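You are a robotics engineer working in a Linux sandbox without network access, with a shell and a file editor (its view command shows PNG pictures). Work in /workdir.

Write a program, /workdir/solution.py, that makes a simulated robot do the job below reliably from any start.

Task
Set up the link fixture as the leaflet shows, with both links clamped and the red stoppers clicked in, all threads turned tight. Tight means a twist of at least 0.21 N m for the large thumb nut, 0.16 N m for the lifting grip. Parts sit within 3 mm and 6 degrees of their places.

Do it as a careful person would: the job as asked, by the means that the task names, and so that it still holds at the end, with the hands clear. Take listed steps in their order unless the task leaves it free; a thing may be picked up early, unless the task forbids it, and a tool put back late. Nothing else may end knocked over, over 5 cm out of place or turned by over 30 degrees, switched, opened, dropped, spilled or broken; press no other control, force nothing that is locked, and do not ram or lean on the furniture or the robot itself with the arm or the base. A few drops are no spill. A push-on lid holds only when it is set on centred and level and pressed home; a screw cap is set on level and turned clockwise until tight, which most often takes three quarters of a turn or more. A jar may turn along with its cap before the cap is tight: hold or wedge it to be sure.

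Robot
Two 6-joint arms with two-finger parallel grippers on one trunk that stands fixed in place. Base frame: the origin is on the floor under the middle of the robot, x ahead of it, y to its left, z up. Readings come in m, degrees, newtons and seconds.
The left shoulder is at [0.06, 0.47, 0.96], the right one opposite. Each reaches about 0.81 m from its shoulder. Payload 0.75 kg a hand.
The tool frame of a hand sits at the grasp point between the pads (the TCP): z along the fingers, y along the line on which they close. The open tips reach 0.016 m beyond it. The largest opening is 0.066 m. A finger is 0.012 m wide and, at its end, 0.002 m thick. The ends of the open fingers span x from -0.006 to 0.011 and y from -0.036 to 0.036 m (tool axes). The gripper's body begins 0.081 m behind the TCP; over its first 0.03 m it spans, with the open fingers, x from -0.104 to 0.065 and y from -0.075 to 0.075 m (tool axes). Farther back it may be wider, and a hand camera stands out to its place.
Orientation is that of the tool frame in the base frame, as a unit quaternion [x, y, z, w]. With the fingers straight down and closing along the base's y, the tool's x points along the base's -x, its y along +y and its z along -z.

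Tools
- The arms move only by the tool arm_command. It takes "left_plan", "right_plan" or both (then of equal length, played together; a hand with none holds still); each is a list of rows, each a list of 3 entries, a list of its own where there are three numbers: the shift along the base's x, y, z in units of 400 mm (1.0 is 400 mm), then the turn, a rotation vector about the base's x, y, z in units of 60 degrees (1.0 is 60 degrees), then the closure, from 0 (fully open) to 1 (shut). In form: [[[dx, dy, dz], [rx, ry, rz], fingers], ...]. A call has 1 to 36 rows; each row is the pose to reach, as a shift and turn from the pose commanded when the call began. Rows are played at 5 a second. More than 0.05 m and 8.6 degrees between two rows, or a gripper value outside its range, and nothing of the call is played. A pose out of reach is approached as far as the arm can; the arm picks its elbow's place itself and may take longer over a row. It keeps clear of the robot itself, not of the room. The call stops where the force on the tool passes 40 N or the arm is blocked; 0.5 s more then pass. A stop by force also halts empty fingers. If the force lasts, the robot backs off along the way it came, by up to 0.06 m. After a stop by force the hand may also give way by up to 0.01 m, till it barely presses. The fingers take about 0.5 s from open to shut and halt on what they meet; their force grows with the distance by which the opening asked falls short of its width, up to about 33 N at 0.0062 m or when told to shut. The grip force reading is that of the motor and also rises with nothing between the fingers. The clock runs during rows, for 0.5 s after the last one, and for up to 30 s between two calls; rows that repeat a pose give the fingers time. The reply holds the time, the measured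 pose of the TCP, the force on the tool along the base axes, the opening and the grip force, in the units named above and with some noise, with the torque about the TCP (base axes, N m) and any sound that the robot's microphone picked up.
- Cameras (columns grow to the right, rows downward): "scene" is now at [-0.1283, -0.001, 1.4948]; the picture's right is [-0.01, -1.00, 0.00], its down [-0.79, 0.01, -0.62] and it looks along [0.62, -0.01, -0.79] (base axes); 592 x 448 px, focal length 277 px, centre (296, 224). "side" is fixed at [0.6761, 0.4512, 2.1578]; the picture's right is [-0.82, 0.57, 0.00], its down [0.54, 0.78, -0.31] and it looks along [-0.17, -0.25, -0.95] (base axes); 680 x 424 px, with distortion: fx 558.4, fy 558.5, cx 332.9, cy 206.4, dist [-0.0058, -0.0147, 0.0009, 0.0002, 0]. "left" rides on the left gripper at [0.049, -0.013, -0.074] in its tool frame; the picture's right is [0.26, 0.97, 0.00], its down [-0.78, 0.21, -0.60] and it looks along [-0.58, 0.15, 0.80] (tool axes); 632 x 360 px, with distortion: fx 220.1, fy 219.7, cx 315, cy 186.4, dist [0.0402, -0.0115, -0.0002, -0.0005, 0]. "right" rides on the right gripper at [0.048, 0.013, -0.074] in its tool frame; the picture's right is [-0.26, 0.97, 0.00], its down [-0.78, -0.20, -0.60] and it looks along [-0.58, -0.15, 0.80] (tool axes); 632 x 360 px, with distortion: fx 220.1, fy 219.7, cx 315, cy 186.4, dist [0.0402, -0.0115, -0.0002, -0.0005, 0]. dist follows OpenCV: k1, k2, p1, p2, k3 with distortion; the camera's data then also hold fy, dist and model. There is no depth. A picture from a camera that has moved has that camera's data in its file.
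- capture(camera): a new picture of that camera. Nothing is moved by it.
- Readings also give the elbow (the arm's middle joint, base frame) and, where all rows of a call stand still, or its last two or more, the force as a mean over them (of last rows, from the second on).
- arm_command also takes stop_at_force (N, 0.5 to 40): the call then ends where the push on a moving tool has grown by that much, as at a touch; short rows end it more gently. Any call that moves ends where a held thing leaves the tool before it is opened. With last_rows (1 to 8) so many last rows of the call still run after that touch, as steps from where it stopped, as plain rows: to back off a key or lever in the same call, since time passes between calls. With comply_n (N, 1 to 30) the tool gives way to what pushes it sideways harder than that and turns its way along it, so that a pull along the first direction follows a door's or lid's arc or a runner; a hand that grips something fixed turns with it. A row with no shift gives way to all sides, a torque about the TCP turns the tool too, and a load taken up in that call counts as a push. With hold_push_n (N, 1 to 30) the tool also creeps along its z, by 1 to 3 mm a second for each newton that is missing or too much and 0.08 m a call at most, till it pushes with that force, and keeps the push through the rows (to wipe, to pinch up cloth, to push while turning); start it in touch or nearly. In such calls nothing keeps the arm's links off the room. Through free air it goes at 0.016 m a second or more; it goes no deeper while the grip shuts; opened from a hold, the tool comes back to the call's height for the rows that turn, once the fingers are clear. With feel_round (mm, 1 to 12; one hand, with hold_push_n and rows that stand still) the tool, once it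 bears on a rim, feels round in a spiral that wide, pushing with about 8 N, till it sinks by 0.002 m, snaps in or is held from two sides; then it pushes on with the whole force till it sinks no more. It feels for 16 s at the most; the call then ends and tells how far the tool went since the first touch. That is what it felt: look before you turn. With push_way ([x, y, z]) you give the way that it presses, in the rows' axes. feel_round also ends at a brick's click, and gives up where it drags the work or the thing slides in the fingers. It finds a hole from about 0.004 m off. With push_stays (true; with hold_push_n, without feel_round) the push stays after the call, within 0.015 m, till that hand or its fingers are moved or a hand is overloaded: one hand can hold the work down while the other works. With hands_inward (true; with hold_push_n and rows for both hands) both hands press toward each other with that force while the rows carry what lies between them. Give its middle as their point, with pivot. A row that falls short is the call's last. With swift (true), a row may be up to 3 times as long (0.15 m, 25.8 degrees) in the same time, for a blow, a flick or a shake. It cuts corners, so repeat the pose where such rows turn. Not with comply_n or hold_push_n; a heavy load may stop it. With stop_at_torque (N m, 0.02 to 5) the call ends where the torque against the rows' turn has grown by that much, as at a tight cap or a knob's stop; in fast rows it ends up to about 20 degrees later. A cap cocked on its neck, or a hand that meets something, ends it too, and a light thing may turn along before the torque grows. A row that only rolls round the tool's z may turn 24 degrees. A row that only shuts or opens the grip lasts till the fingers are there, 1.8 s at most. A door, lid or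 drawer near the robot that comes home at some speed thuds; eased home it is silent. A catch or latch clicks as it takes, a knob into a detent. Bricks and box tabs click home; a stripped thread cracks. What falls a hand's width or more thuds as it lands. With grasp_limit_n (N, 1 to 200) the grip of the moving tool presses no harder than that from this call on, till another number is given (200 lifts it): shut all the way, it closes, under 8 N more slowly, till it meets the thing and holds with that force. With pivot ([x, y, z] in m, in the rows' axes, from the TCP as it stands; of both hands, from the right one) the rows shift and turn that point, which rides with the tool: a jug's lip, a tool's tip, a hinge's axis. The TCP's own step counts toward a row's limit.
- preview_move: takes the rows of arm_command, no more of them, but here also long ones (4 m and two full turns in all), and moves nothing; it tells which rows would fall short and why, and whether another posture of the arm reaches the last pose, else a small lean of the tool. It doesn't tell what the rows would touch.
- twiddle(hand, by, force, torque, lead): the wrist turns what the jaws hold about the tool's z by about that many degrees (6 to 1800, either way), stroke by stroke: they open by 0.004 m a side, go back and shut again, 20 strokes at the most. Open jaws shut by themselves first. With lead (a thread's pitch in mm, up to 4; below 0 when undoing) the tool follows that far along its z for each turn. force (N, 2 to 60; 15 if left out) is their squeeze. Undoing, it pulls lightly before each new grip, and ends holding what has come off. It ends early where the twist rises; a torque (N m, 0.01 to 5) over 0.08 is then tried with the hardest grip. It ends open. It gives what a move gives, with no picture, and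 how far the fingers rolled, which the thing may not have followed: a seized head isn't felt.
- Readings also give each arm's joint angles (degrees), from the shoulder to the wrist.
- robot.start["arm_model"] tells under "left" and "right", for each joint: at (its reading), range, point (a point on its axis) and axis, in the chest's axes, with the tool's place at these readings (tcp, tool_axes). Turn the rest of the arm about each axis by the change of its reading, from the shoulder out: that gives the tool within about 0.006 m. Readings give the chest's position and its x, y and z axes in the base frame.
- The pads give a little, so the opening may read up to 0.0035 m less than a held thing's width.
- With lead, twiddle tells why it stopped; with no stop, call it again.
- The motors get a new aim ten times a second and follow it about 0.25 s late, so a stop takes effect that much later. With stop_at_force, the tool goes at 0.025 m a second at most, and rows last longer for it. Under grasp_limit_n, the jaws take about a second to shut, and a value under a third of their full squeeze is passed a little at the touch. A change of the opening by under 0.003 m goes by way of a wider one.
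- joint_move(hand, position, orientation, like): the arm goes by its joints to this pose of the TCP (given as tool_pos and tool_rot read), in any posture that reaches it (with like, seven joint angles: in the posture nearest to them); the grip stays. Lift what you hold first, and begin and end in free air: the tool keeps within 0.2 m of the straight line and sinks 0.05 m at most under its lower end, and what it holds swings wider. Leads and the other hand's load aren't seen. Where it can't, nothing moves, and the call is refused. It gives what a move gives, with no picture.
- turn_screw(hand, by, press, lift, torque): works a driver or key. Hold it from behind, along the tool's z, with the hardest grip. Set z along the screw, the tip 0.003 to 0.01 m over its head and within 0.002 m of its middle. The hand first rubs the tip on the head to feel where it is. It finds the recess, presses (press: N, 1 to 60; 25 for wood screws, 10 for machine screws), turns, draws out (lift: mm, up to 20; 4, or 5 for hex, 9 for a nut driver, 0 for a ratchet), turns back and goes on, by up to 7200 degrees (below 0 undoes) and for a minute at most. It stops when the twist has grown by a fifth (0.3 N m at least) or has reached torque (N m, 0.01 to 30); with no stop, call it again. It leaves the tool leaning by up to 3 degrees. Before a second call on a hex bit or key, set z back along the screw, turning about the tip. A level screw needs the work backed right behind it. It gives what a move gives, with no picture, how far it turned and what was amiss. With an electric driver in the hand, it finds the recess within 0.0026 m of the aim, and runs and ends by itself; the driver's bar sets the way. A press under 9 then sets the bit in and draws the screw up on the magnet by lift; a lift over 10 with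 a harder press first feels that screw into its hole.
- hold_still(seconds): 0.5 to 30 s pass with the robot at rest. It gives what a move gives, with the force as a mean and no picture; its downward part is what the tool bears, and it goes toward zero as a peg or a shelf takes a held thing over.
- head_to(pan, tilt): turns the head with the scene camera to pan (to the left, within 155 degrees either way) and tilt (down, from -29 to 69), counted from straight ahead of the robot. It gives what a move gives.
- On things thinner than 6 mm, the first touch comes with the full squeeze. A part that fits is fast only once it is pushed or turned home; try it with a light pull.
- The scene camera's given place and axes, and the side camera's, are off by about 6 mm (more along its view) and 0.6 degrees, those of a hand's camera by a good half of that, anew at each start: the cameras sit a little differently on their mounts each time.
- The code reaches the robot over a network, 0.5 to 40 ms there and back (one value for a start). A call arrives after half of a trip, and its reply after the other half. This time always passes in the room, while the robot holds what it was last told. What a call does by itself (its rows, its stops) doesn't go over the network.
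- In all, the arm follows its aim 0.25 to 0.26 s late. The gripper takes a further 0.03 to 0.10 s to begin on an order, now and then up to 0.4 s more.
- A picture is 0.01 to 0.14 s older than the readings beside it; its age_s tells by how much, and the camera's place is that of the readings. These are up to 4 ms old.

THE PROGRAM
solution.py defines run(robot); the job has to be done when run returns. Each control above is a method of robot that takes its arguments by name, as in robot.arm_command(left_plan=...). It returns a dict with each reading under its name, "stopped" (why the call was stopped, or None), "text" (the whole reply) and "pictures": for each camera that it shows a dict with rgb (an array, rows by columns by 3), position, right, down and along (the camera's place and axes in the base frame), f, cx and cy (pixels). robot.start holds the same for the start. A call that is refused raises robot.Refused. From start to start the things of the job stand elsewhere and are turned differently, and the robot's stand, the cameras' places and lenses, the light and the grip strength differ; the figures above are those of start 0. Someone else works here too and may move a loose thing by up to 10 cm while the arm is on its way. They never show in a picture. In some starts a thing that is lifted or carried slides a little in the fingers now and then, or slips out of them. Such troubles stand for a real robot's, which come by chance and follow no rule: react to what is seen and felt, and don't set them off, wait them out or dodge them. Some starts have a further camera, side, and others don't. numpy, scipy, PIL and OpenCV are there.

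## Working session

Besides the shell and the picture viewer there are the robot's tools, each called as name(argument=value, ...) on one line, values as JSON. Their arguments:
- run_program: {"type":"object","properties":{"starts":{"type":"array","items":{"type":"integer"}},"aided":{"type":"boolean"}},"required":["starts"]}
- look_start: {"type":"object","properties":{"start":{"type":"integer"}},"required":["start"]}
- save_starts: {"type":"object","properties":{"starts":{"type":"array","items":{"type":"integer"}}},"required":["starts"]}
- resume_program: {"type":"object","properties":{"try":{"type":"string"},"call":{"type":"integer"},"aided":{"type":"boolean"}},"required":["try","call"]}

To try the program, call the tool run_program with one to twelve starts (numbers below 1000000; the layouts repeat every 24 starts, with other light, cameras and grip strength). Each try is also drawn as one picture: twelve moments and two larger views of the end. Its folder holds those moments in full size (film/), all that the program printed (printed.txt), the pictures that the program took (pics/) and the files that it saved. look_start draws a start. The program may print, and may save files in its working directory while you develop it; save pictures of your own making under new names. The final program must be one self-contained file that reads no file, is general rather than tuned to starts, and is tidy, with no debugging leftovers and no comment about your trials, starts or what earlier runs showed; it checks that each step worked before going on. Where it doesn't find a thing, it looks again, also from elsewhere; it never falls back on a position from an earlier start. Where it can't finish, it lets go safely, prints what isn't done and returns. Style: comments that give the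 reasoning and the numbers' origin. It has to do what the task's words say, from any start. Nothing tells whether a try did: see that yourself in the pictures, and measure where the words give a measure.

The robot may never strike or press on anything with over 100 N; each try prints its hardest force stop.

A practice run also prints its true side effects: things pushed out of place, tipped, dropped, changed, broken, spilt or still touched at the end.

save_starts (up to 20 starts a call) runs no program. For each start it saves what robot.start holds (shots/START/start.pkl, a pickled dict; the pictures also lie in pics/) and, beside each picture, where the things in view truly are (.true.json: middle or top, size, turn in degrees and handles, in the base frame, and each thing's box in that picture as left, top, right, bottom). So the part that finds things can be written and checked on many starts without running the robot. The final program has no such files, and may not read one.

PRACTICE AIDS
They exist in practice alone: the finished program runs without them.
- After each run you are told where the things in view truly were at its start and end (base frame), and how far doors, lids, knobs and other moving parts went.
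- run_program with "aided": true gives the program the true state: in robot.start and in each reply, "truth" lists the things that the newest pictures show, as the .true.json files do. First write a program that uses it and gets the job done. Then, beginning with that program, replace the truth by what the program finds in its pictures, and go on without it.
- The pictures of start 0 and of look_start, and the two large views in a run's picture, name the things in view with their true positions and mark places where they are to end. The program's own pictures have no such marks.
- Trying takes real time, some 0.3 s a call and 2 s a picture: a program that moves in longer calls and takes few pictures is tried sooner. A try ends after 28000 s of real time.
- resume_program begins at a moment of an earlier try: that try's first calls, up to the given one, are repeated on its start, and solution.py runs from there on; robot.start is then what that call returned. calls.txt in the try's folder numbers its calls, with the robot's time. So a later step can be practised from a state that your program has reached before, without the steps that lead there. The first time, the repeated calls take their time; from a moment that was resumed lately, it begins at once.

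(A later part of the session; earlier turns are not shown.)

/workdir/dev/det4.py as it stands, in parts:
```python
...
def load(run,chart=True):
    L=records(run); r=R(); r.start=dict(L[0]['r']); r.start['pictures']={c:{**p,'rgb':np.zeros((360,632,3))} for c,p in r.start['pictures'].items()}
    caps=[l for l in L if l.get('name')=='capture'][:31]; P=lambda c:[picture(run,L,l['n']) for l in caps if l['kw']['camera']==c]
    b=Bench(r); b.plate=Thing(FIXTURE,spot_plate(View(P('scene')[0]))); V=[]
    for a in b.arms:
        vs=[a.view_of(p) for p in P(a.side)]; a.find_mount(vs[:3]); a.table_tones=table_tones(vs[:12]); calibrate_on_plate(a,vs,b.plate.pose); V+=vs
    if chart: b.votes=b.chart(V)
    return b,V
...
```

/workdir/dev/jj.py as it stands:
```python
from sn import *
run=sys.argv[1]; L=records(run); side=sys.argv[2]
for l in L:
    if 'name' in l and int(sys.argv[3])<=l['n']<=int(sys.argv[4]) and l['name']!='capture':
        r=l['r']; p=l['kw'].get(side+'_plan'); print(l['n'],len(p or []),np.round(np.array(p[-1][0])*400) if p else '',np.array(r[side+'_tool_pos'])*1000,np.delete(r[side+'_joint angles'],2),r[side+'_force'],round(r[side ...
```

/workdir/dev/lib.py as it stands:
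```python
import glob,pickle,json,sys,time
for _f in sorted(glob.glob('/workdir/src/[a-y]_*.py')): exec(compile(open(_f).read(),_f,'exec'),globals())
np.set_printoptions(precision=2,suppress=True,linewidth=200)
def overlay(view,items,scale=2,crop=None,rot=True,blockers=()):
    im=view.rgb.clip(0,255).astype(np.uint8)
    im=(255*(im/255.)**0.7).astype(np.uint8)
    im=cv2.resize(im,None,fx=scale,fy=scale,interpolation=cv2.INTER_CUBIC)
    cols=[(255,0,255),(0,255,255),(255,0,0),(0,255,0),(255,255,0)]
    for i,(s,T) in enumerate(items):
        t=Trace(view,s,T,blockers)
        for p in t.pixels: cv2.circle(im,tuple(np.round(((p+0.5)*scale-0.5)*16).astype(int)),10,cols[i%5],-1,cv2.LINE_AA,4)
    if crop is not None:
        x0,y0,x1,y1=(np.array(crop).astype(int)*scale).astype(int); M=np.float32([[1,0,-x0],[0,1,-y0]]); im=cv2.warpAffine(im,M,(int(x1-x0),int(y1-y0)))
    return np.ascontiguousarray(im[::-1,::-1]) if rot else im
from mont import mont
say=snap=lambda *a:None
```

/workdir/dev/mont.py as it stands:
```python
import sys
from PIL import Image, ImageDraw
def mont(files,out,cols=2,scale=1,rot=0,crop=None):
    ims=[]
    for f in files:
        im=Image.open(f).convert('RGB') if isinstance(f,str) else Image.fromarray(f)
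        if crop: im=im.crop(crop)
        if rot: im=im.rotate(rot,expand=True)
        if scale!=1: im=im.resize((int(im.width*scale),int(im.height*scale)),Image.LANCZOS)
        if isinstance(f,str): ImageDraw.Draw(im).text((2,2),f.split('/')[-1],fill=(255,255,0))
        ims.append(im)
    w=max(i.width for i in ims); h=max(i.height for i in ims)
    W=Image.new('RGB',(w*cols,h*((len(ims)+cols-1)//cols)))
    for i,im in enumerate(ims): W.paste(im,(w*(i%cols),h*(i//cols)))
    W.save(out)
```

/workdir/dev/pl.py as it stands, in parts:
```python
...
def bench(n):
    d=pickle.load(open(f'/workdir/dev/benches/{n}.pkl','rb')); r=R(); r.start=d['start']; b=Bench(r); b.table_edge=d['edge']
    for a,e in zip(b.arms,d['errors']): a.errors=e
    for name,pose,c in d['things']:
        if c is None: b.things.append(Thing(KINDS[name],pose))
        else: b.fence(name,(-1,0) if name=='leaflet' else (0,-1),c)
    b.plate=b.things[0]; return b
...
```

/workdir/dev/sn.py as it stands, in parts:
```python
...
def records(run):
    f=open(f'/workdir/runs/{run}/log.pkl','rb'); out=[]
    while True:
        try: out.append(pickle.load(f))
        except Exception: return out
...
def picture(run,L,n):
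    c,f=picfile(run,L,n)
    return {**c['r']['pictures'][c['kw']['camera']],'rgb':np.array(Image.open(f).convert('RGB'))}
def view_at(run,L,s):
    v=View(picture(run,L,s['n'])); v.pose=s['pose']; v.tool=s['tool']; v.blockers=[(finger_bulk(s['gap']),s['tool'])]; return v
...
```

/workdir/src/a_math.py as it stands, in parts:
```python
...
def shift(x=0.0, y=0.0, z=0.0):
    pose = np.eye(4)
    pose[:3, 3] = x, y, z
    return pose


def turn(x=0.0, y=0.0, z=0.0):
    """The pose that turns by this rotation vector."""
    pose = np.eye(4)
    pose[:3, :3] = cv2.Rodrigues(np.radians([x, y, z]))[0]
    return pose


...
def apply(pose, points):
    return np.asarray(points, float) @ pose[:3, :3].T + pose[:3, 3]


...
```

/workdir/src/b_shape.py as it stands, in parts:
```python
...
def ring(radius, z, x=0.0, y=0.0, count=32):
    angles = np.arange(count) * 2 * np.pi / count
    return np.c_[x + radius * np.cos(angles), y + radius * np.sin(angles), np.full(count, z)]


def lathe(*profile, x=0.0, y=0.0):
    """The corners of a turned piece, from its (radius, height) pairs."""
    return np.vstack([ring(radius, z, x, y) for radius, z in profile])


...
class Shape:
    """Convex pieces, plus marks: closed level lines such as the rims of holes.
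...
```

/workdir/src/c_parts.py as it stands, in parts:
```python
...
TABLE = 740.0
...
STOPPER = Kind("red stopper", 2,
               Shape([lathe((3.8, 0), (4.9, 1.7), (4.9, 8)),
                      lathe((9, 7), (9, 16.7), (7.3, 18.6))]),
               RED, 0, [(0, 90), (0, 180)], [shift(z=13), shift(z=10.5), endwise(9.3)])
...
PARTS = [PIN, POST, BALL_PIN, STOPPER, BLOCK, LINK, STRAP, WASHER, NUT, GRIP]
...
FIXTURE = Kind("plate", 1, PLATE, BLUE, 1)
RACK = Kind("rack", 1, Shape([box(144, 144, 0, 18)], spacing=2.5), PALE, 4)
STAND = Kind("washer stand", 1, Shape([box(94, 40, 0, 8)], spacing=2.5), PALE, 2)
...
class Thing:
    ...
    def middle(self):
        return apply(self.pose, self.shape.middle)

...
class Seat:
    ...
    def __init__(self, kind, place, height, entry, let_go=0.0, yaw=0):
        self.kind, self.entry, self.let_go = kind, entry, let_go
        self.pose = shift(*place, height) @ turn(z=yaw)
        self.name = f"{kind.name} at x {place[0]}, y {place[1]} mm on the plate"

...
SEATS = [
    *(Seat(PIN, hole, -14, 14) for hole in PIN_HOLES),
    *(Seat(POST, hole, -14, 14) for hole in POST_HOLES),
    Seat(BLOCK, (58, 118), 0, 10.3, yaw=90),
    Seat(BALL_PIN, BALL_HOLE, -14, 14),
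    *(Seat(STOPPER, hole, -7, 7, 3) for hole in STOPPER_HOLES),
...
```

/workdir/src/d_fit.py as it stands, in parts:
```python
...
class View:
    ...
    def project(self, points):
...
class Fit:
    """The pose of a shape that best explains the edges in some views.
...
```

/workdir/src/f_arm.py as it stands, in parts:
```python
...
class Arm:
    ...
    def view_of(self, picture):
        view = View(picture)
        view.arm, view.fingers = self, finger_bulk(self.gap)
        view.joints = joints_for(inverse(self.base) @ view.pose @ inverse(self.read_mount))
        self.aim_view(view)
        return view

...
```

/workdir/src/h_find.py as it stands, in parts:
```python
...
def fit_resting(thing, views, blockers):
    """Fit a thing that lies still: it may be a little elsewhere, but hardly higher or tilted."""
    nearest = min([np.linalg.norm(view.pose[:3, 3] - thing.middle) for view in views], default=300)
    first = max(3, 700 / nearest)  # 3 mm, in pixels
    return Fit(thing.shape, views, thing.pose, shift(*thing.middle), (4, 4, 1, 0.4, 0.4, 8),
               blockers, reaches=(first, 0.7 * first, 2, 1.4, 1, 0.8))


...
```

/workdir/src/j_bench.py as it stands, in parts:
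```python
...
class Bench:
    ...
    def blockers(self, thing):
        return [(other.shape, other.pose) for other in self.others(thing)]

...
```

```bash
cd /workdir; for f in runs/01[0-8]*/say.txt; do grep -A12 -B3 "isn't where it should be" $f | grep -E " (==|TROUBLE|found) " | cut -c1-125 | sed "s|^|$(basename $(dirname $f)) |" | sed 's/ mm on the plate//; s/at x .*)\]//' | head -9; done | head -70
```

```text
011_start1 69 103s == lifting grip  [642.9 -331.3 765.7]
011_start1 73 123s TROUBLE the lifting grip isn't where it should be
011_start1 77 126s == lifting grip  [520.6 -464.3 766.0]
011_start1 97 151s == lifting grip  [422.4 66.6 764.0]
012_start20 215 341s == setting block  [379.7 -162.0 752.7]
012_start20 217 344s TROUBLE the setting block isn't where it should be
012_start20 226 364s found setting block [389.6 -160.7 752.5] 0.43 [1.5 1.4]
012_start20 226 364s == setting block  [389.6 -160.7 752.5]
012_start20 260 414s == red stopper  [687.6 347.4 748.5]
012_start20 264 421s TROUBLE the red stopper isn't where it should be
012_start20 272 436s found red stopper [692.6 263.4 748.7] 89.89 [1.5 1.2]
012_start20 272 436s == red stopper  [329.0 218.1 748.6]
012_start3 627 982s == washer  [402.7 -123.8 750.6]
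012_start3 632 994s TROUBLE the washer isn't where it should be
012_start6 121 210s == locating pin  [565.9 209.5 749.1]
012_start6 125 217s TROUBLE the locating pin isn't where it should be
012_start6 133 229s found locating pin [594.1 197.2 748.9] 89.96 [1.4 1.3]
012_start6 133 229s == locating pin  [594.1 197.2 748.9]
012_start6 150 258s TROUBLE the locating pin isn't where it should be
012_start6 158 271s found locating pin [378.7 -.23 748.4] 90.13 [1.3 1.2]
012_start6 158 271s == locating pin  [378.7 -.23 748.4]
012_start6 377 618s found heel post [623.3 -15.1 773.2] 89.89 [1.0 1.0]
012_start6 377 618s == heel post  [623.3 -15.1 773.2]
018_start1 308 546s TROUBLE the setting block isn't where it should be
018_start1 418 756s TROUBLE the setting block isn't where it should be
018_start1 527 963s TROUBLE the setting block isn't where it should be
018_start1 636 1166s TROUBLE the setting block isn't where it should be
018_start1 745 1370s TROUBLE the setting block isn't where it should be
018_start1 854 1576s TROUBLE the setting block isn't where it should be
018_start1 962 1782s TROUBLE the setting block isn't where it should be
018_start1 1175 2182s TROUBLE the setting block isn't where it should be
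018_start1 1284 2388s TROUBLE the setting block isn't where it should be
018_start10 338 573s == red stopper  [619.8 445.0 750.4]
018_start10 343 584s TROUBLE the red stopper isn't where it should be
018_start10 351 598s found red stopper [546.7 452.6 750.5] 179.82 [1.2 1.1]
018_start10 351 598s == red stopper  [546.7 452.6 750.5]
018_start10 357 618s TROUBLE the fingers didn't close on the red stopper
018_start10 365 635s found red stopper [547.1 443.7 749.8] 179.89 [1.3 1.2]
018_start10 365 635s == red stopper  [547.1 443.7 749.8]
018_start10 382 672s TROUBLE the red stopper isn't where it should be
018_start10 391 690s found red stopper [365.9 108.4 750.1] 179.84 [1.2 1.2]
018_start5 247 418s == red stopper  [491.2 193.6 750.4]
018_start5 252 432s TROUBLE the red stopper isn't where it should be
018_start5 260 445s found red stopper [427.0 256.2 749.1] 90.21 [1.5 1.1]
018_start5 260 445s == red stopper  [433.6 149.5 750.6]
```

```bash
cd /workdir/dev; export OMP_NUM_THREADS=1; rm -f ../pics/a.png; python sn.py 0 0.68 018_start5:250,252 018_start10:341,343,353,355; python jj.py 018_start5 left 248 253; python jj.py 018_start10 left 339 344
```

```text
248 0  [379.3 478.2 996.6] [ -3.   -7.2 110.5   2.6  75.1   2.2] [2.2, 0.1, -0.7] 53.7
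249 21 [ 116. -219. -136.] [491.  261.5 862. ] [  10.3   28.1   99.8   52.    54.3 -104.9] [-4.0, 1.8, 1.1] 65.6
251 14 [  3. -50. -85.] [497.6 209.6 780.2] [  16.4   41.8   93.5   58.1   48.1 -112.3] [0.2, 0.4, 0.9] 31.5
253 7 [  3.  -2. 107.] [495.9 210.2 863.7] [  16.3   31.6   92.9   50.8   54.8 -101.1] [-0.5, -0.3, -2.2] 31.5
339 0  [374.1 462.2 997.3] [  0.7  -8.1 111.3   1.2  75.2  -0.2] [1.2, -0.8, 0.2] 32.6
340 15 [ 221.  -25. -141.] [589.9 437.8 855.7] [ 3.7 32.3 84.1 -0.9 48.7  5.5] [-3.6, -0.3, 0.4] 65.9
342 14 [ 22.   1. -84.] [615.6 437.1 775.7] [ 3.4 44.2 79.3 -0.1 40.7  3.7] [0.8, 0.5, 1.2] 32.1
344 7 [  4.  -1. 110.] [614.4 437.3 858.1] [ 3.4 36.2 76.5  0.  51.9  3.6] [0.4, -1.3, -1.5] 32.1
```

View /workdir/pics/a.png

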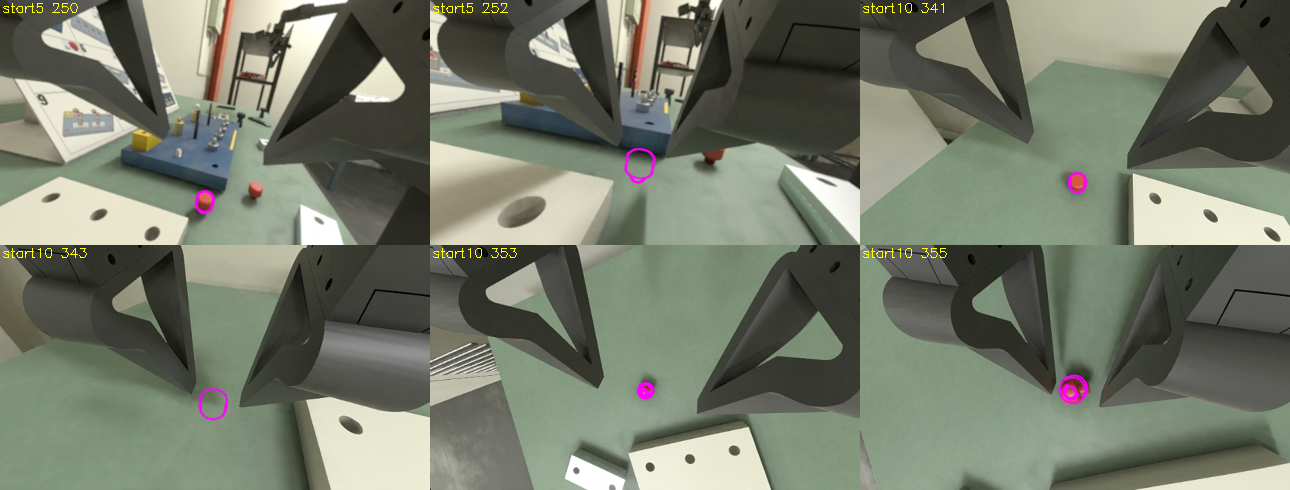

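```bash
cd /workdir/dev; export OMP_NUM_THREADS=1; cat mk.py | head -30; cat > ck.py <<'E'
from sn import *
import lib,io
def load_ck(run,n):
    named={**{'k'+k.name:k for k in PARTS+[FIXTURE,RACK,STAND]},**{'h'+k.name:k.shape for k in PARTS+[FIXTURE,RACK,STAND]},**{'s'+s.name:s for s in SEATS}}
    class U(pickle.Unpickler):
        def persistent_load(s,k): return None if k=='robot' else named[k]
        def find_class(s,m,n): return getattr(lib,n) if m=='soldev' else super().find_class(m,n)
    return U(open(f'/workdir/runs/{run}/ck_{n}.pkl','rb')).load()
def cks(run): return sorted(int(f.split('_')[-1][:-4]) for f in glob.glob(f'/workdir/runs/{run}/ck_*.pkl'))
def views_in(run,L,bench,n0,n1):
    out=[]
    for l in L:
        if l.get('name')=='capture' and n0<=l['n']<=n1 and l['kw']['camera']!='scene':
            arm=bench.arms[l['kw']['camera']=='right']; prev=[m for m in L if 'name' in m and m['n']<l['n'] and arm.side+'_finger_gap' in m['r']][-1]
            arm.gap=prev['r'][arm.side+'_finger_gap']*1000; out.append(arm.view_of(picture(run,L,l['n'])))
    return out
E
cat > in1.py <<'E'
from ck import *
ims=[]
for a in sys.argv[1:]:
    run,n=a.split(':'); n=int(n); L=records(run); b=load_ck(run,n); V=views_in(run,L,b,n-5,n)
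    s=[l for l in L if l.get('snap')=='found' and l['n']==n][0]; k,p=s['items'][0]; t=[t for t in b.things if np.allclose(t.pose,p)][0]; bl=b.blockers(t); kind=t.kind
    res=[]
    for ri,rest in enumerate(kind.rests):
        fs=[fit_resting(Thing(kind,shift(*(t.middle[:2]+o[:2]),TABLE)@turn(z=y)@rest),V,bl) for y in ([0] if abs(rest[2,2])>.9 else range(0,360,30)) for o in ([np.zeros(3),*ring(4,0,count=6)] if abs(rest[2,2])>.9 else [np.zeros(3)])]
        f=max(fs,key=lambda f:f.match); res.append(f); print(a,ri,'%.2f'%f.match,'first %.2f'%fs[0].match,f.step[:3],'seen %.0f'%f.seen)
    for v in V:
        c=v.project(t.middle); ims.append(overlay(v,[],3,np.r_[c-22,c+22]))
    for f in res:
        v=V[1]; c=v.project(t.middle); ims.append(overlay(v,[(kind.shape,f.pose)],3,np.r_[c-22,c+22]))
mont(ims,'/workdir/pics/a.png',cols=6)
E
rm -f ../pics/a.png; python in1.py 018_start10:351 018_start10:391 018_start5:260 018_start8:340
```

```text
# cache surveyed benches: mk.py name...
import sys,pickle
import det3,det4
from lib import *
for a in sys.argv[1:]:
    b,V=(det4.load(a) if '_' in a else det3.load(int(a)))
    d=dict(errors=[x.errors for x in b.arms],edge=b.table_edge,things=[(t.kind.name,t.pose,t.shape.corners if t.kind.name in('leaflet','wall') else None) for t in b.things],start=b.robot.start)
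    pickle.dump(d,open('/workdir/dev/benches/%s.pkl'%a.split('start')[-1],'wb')); print(a,[k.name for k in b.missing],end='; ',flush=True)
018_start10:351 0 0.37 first 0.36 [ 1.95 -3.37 -3.83] seen 33
018_start10:351 1 0.74 first 0.43 [ 3.86 -0.39  0.12] seen 87
018_start10:351 2 0.33 first 0.32 [1.75 3.44 1.36] seen 61
018_start10:391 0 0.59 first 0.59 [-2.07  4.06 -3.24] seen 39
018_start10:391 1 0.74 first 0.32 [ 1.18 -1.08 -0.48] seen 58
018_start10:391 2 0.42 first 0.42 [-0.    0.03  0.79] seen 51
018_start5:260 0 0.33 first 0.33 [-0.23 -1.22 -4.1 ] seen 29
018_start5:260 1 0.63 first 0.25 [-0.01 -0.    0.13] seen 81
018_start5:260 2 0.27 first 0.23 [0.53 2.28 1.24] seen 50
018_start8:340 0 0.51 first 0.51 [-1.41  2.39 -1.91] seen 35
018_start8:340 1 0.62 first 0.34 [-0.02  0.04 -0.57] seen 66
018_start8:340 2 0.39 first 0.38 [2.7  0.64 0.32] seen 45
```

View /workdir/pics/a.png

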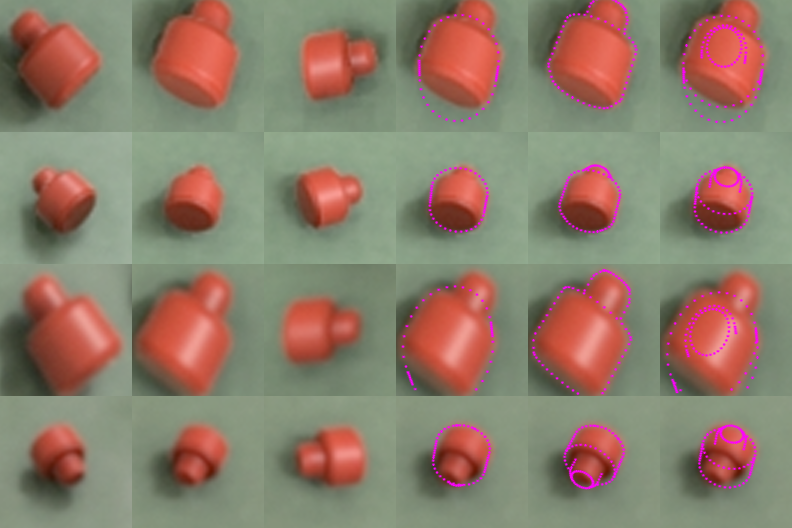

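```bash
cd /workdir/dev; export OMP_NUM_THREADS=1; cat > stop2.py <<'E'
from ck import *
G=[]
for a in '018_start10:351 018_start10:391 018_start5:260 018_start8:340'.split():
    run,n=a.split(':'); n=int(n); L=records(run); b=load_ck(run,n); V=views_in(run,L,b,n-5,n)
    s=[l for l in L if l.get('snap')=='found' and l['n']==n][0]; t=Thing(STOPPER,s['items'][0][1])
    f=max([fit_resting(Thing(STOPPER,shift(*t.middle[:2],TABLE)@turn(z=y)@STOPPER.rests[1]),V,[]) for y in range(0,360,30)],key=lambda f:f.match)
    G+=[(v,f.pose) for v in V]
for a in '018_start5:281 018_start8:345 018_start6:272 018_start10:254 018_start8:274 018_start5:264'.split():
    run,n=a.split(':'); n=int(n); L=records(run); s=[l for l in L if 'snap' in l and l['n']==n][0]; G.append((view_at(run,L,s),s['items'][0][1]))
def shape(p): return Shape([lathe((p[0],0),(p[1],p[2]),(p[1],9)),lathe((9-p[7],p[3]),(9,p[3]+p[7]+.01),(9,p[4]),(p[5],p[6]))])
def fits(p):
    s=shape(p); return s,[Fit(s,[v],T,shift(*apply(T,s.middle)),(3,3,3,2,2,3),reaches=(4,3,2,1.4,1,.8)) for v,T in G]
def cost(p): return -np.mean([f.match for f in fits(p)[1]])
p=np.array([3.8,4.9,1.7,7,16.7,7.3,18.6,0.]); best=cost(p); print(best)
for step in (.6,.3,.15):
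  for it in range(2):
    for i in range(8):
        for d in (step,-step):
            q=p.copy(); q[i]+=d
            if q[7]<0: continue
            c=cost(q)
            if c<best: p,best=q,c
  print(p,best)
s,F=fits(p); ims=[]
for f,(v,T) in zip(F,G):
    cc=v.project(apply(f.pose,s.middle)); ims.append(overlay(v,[(s,f.pose)],2.5,np.r_[cc-36,cc+36])); print(round(f.match,2),round(apply(f.pose,s.middle)[2],1),end='; ')
mont([ims[i] for i in (0,1,6,7,12,13,14,15,16,17)],'/workdir/pics/a.png',cols=5)
E
rm -f ../pics/a.png; time python stop2.py
```

```text
-0.7497303421174242
[ 3.2  4.9  1.7  7.6 16.7  7.3 18.6  0.6] -0.7768393311154285
[ 3.2  4.9  2.   7.3 17.   7.6 18.6  1.2] -0.7890723388912503
[ 3.35  4.9   1.85  7.   17.15  7.75 18.6   1.35] -0.7983189498772231
0.82 748.4; 0.83 748.4; 0.86 747.4; 0.79 748.1; 0.81 747.0; 0.77 746.9; 0.8 748.4; 0.66 744.3; 0.86 745.0; 0.69 746.8; 0.8 745.5; 0.77 744.8; 0.8 748.2; 0.79 749.3; 0.81 749.7; 0.87 749.4; 0.81 747.7; 0.83 748.3; 
real	0m14.276s
user	0m13.929s
sys	0m0.232s
```

View /workdir/pics/a.png

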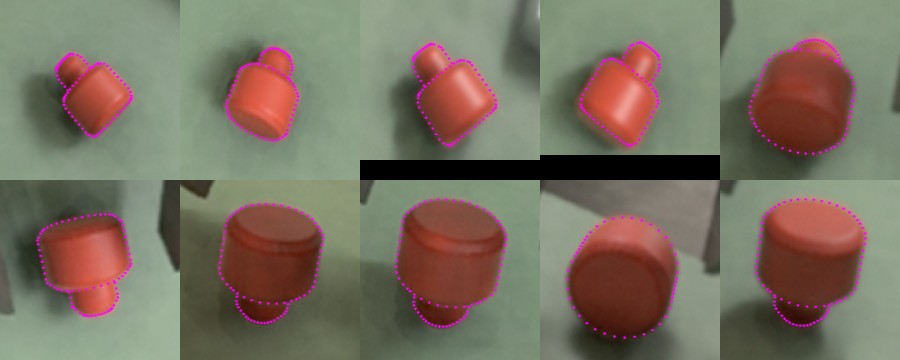

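```bash
cd /workdir/dev; export OMP_NUM_THREADS=1; grep -n -m1 "setting block at" ../runs/018_start1/say.txt | cut -c1-160; awk '/setting block at/{p=1} p{print; if(++c>26) exit}' ../runs/018_start1/say.txt | cut -c1-150; n=$(grep -m1 "setting block at" ../runs/018_start1/say.txt | cut -d' ' -f1); python jj.py 018_start1 left $n $((n+18));  python jj.py 018_start1 right $((n+1)) $((n+2))
```

```text
107:187 316s == setting block at x 58, y 118 mm on the plate 5.31 [('left', 45)] [373.5 -197.4 753.1]
187 316s == setting block at x 58, y 118 mm on the plate 5.31 [('left', 45)] [373.5 -197.4 753.1]
189 320s refit 0.88 0.88 [1.3 -2.7 -1.9]
191 324s refit 0.78 0.88 [.06 .85 1.1]
192 326s miss [-.57 -.05 1.1] [.02 -1.7 -1.1] 1.30
193 327s closed 39.40 40.00 [-.31 .02 .62]
194 327s held 0.77 [-.56 .13 1.2 -.18 -.39 -.49] 39.40
196 331s TEXT stopped in row 5 (left hand): the arm was blocked; the commanded pose is now the measured one ['stops so far: 1', 'stopped in row 5 (lef
196 331s TROUBLE stopped in row 5 (left hand): the arm was blocked; the commanded pose is no
197 333s TEXT stopped in row 6 (left hand): the arm was blocked; the commanded pose is now the measured one ['stops so far: 2', 'stopped in row 6 (lef
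197 333s NOTE free_hand again
198 336s TEXT stopped in row 8 (left hand): the arm was blocked; the commanded pose is now the measured one ['stops so far: 3', 'stopped in row 8 (lef
198 336s NOTE free_hand again
199 338s TEXT None ['heard: thud', 'stops so far: 3']
200 338s TEXT None ['stops so far: 3']
201 343s TEXT None ['stops so far: 3']
202 348s TEXT None ['stops so far: 3']
204 352s TEXT None ['stops so far: 3']
206 355s TEXT None ['stops so far: 3']
207 355s inspect [373.6 -199.9] ['setting block']
208 360s TEXT None ['stops so far: 3']
209 362s TEXT None ['stops so far: 3']
211 365s TEXT None ['stops so far: 3']
213 368s TEXT None ['stops so far: 3']
215 370s TEXT None ['stops so far: 3']
217 372s TEXT None ['stops so far: 3']
219 374s TEXT None ['stops so far: 3']
221 376s TEXT None ['stops so far: 3']
188 15 [-223. -204.   36.] [ 365.9 -128.3  863.1] [ 59.4  46.7  66.9  29.3  24.9 -38.2] [4.3, -5.1, -2.4] 65.8
190 16 [  13.  -54. -118.] [ 381.2 -184.4  776.2] [ 60.8  70.1  38.   24.1  28.3 -31.2] [2.1, -0.2, 1.2] 54.1
192 4 [ -2.   2. -10.] [ 379.  -182.   765.6] [ 60.9  70.3  39.6  25.2  26.6 -32.7] [-0.1, -0.4, 1.3] 54.1
193 2 [0. 0. 0.] [ 379.2 -181.8  764.7] [ 60.9  70.3  39.8  25.5  26.3 -33.2] [1.4, -1.5, 5.6] 39.4
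195 6 [ 4. -5. 73.] [ 377.8 -180.8  794.5] [ 61.   66.5  41.5  23.3  28.8 -30.9] [3.9, -8.6, -4.9] 39.4
196 23 [220. 331. -26.] [ 373.9 -161.1  786.3] [ 60.6  65.2  42.3  18.1  36.  -24.6] [-3.4, 3.8, -1.0] 39.4
197 24 [-14.  22.   2.] [ 367.4 -161.   804.3] [ 60.8  64.7  38.7  16.7  42.9 -22.4] [1.5, -2.3, -1.0] 39.4
198 23 [ -7.  22. -16.] [ 366.7 -152.   815.1] [62.1 64.2 35.6  7.7 49.7 -9.6] [-2.5, 4.4, -2.2] 39.4
199 5 [ 2. -5. 89.] [ 369.5 -157.4  887.4] [61.9 61.5 27.9  7.6 58.3 -8.8] [2.9, -6.5, -0.6] 48.5
200 0  [ 369.5 -157.2  887.9] [61.9 61.3 28.   7.5 58.2 -8.8] [2.7, -5.0, -0.3] 48.5
201 21 [ 12. 634.  91.] [383.8 473.5 991.2] [ -2.3  -5.7 109.8   2.8  74.9  -3. ] [4.5, 0.0, -0.5] 48.5
202 0  [382.9 473.9 991.4] [ -2.3  -5.8 110.    2.8  75.   -3. ] [3.3, -0.8, -0.1] 48.5
204 0  [382.4 474.  991.5] [ -2.4  -5.9 110.1   2.8  75.   -3. ] [2.7, -0.7, -0.3] 48.5
188 0  [ 381.9 -461.3  994.5] [ -1.2  -4.7 108.2   4.6  77.9   5.4] [0.5, 0.1, -0.7] 33.7
```

```bash
cd /workdir; ls shots | tr '\n' ' '; python - <<'E'
import json,glob,numpy as np
out=[]
for s in range(24):
    seen={}
    for f in glob.glob(f'shots/{s}/pics/*.true.json')+glob.glob(f'shots/{s}/*.true.json'):
        d=json.load(open(f))
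        for t in d: seen[t['name'],tuple(t['centre'])]=t
    for (n,c),t in seen.items():
        r=min(np.hypot(c[0]-.06,c[1]-y) for y in(.47,-.47))*1000
        if 'plate' in n or 'fixture'==n: print(s,n,c[:2],t['yaw'],end=' | ')
        elif r>650 and 'leaf' not in n: out.append((round(r),s,n,c[:2],t['yaw']))
print()
for o in sorted(out)[::-1][:25]: print(o)
E
```

```text
0 1 10 11 12 13 14 15 16 17 18 19 2 20 21 22 23 3 4 5 6 7 8 9 Traceback (most recent call last):
  File "<stdin>", line 7, in <module>
TypeError: string indices must be integers, not 'str'
```

```bash
cd /workdir; python - <<'E'
import json,glob,numpy as np
out=[]
for s in range(24):
    seen={}
    for f in glob.glob(f'shots/{s}/pics/*.true.json')+glob.glob(f'shots/{s}/*.true.json'):
        d=json.load(open(f))
        for t in d['things']: seen[t['name'],tuple(t['centre'])]=t
    for (n,c),t in seen.items():
        r=min(np.hypot(c[0]-.06,c[1]-y) for y in(.47,-.47))*1000
        if r>650 and not any(w in n for w in('leaf','plate','rack')): out.append((round(r),s,n,c[:2],t['yaw']))
print(set(n for n,c in seen))
for o in sorted(out)[::-1][:25]: print(*o,end=' | ')
E
```

```text
{'setting block', 'datum ball pin', 'fixture strap', 'thick washer', 'chip stopper', 'locating pin', 'heel post', 'milled link'}
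738 14 locating pin (0.681, 0.071) 16.0 | 733 18 locating pin (0.642, 0.024) 76.0 | 732 1 locating pin (0.774, 0.308) 88.0 | 731 20 datum ball pin (0.71, 0.135) -128.0 | 728 9 chip stopper (0.658, -0.054) 38.0 | 722 14 locating pin (0.687, 0.113) 13.0 | 720 7 locating pin (0.755, 0.282) -16.0 | 717 6 datum ball pin (0.674, 0.1) 44.0 | 714 0 chip stopper (0.706, 0.166) 132.0 | 713 3 heel post (0.756, 0.317) 165.0 | 712 16 fixture strap (0.639, 0.056) 163.0 | 709 23 datum ball pin (0.706, 0.177) -16.0 | 709 4 locating pin (0.622, 0.037) -5.0 | 708 13 milled link (0.754, 0.33) 95.0 | 707 12 fixture strap (0.74, -0.277) 42.0 | 700 13 heel post (0.666, 0.12) -141.0 | 698 22 chip stopper (0.712, 0.222) -25.0 | 696 7 fixture strap (0.623, -0.061) -84.0 | 695 8 heel post (0.712, 0.229) 8.0 | 695 1 fixture strap (0.751, -0.399) -166.0 | 692 18 fixture strap (0.73, -0.298) -153.0 | 692 8 locating pin (0.68, 0.163) -27.0 | 688 19 locating pin (0.623, -0.074) -46.0 | 688 15 locating pin (0.72, 0.277) -48.0 | 688 14 datum ball pin (0.691, 0.197) 102.0 | 
```

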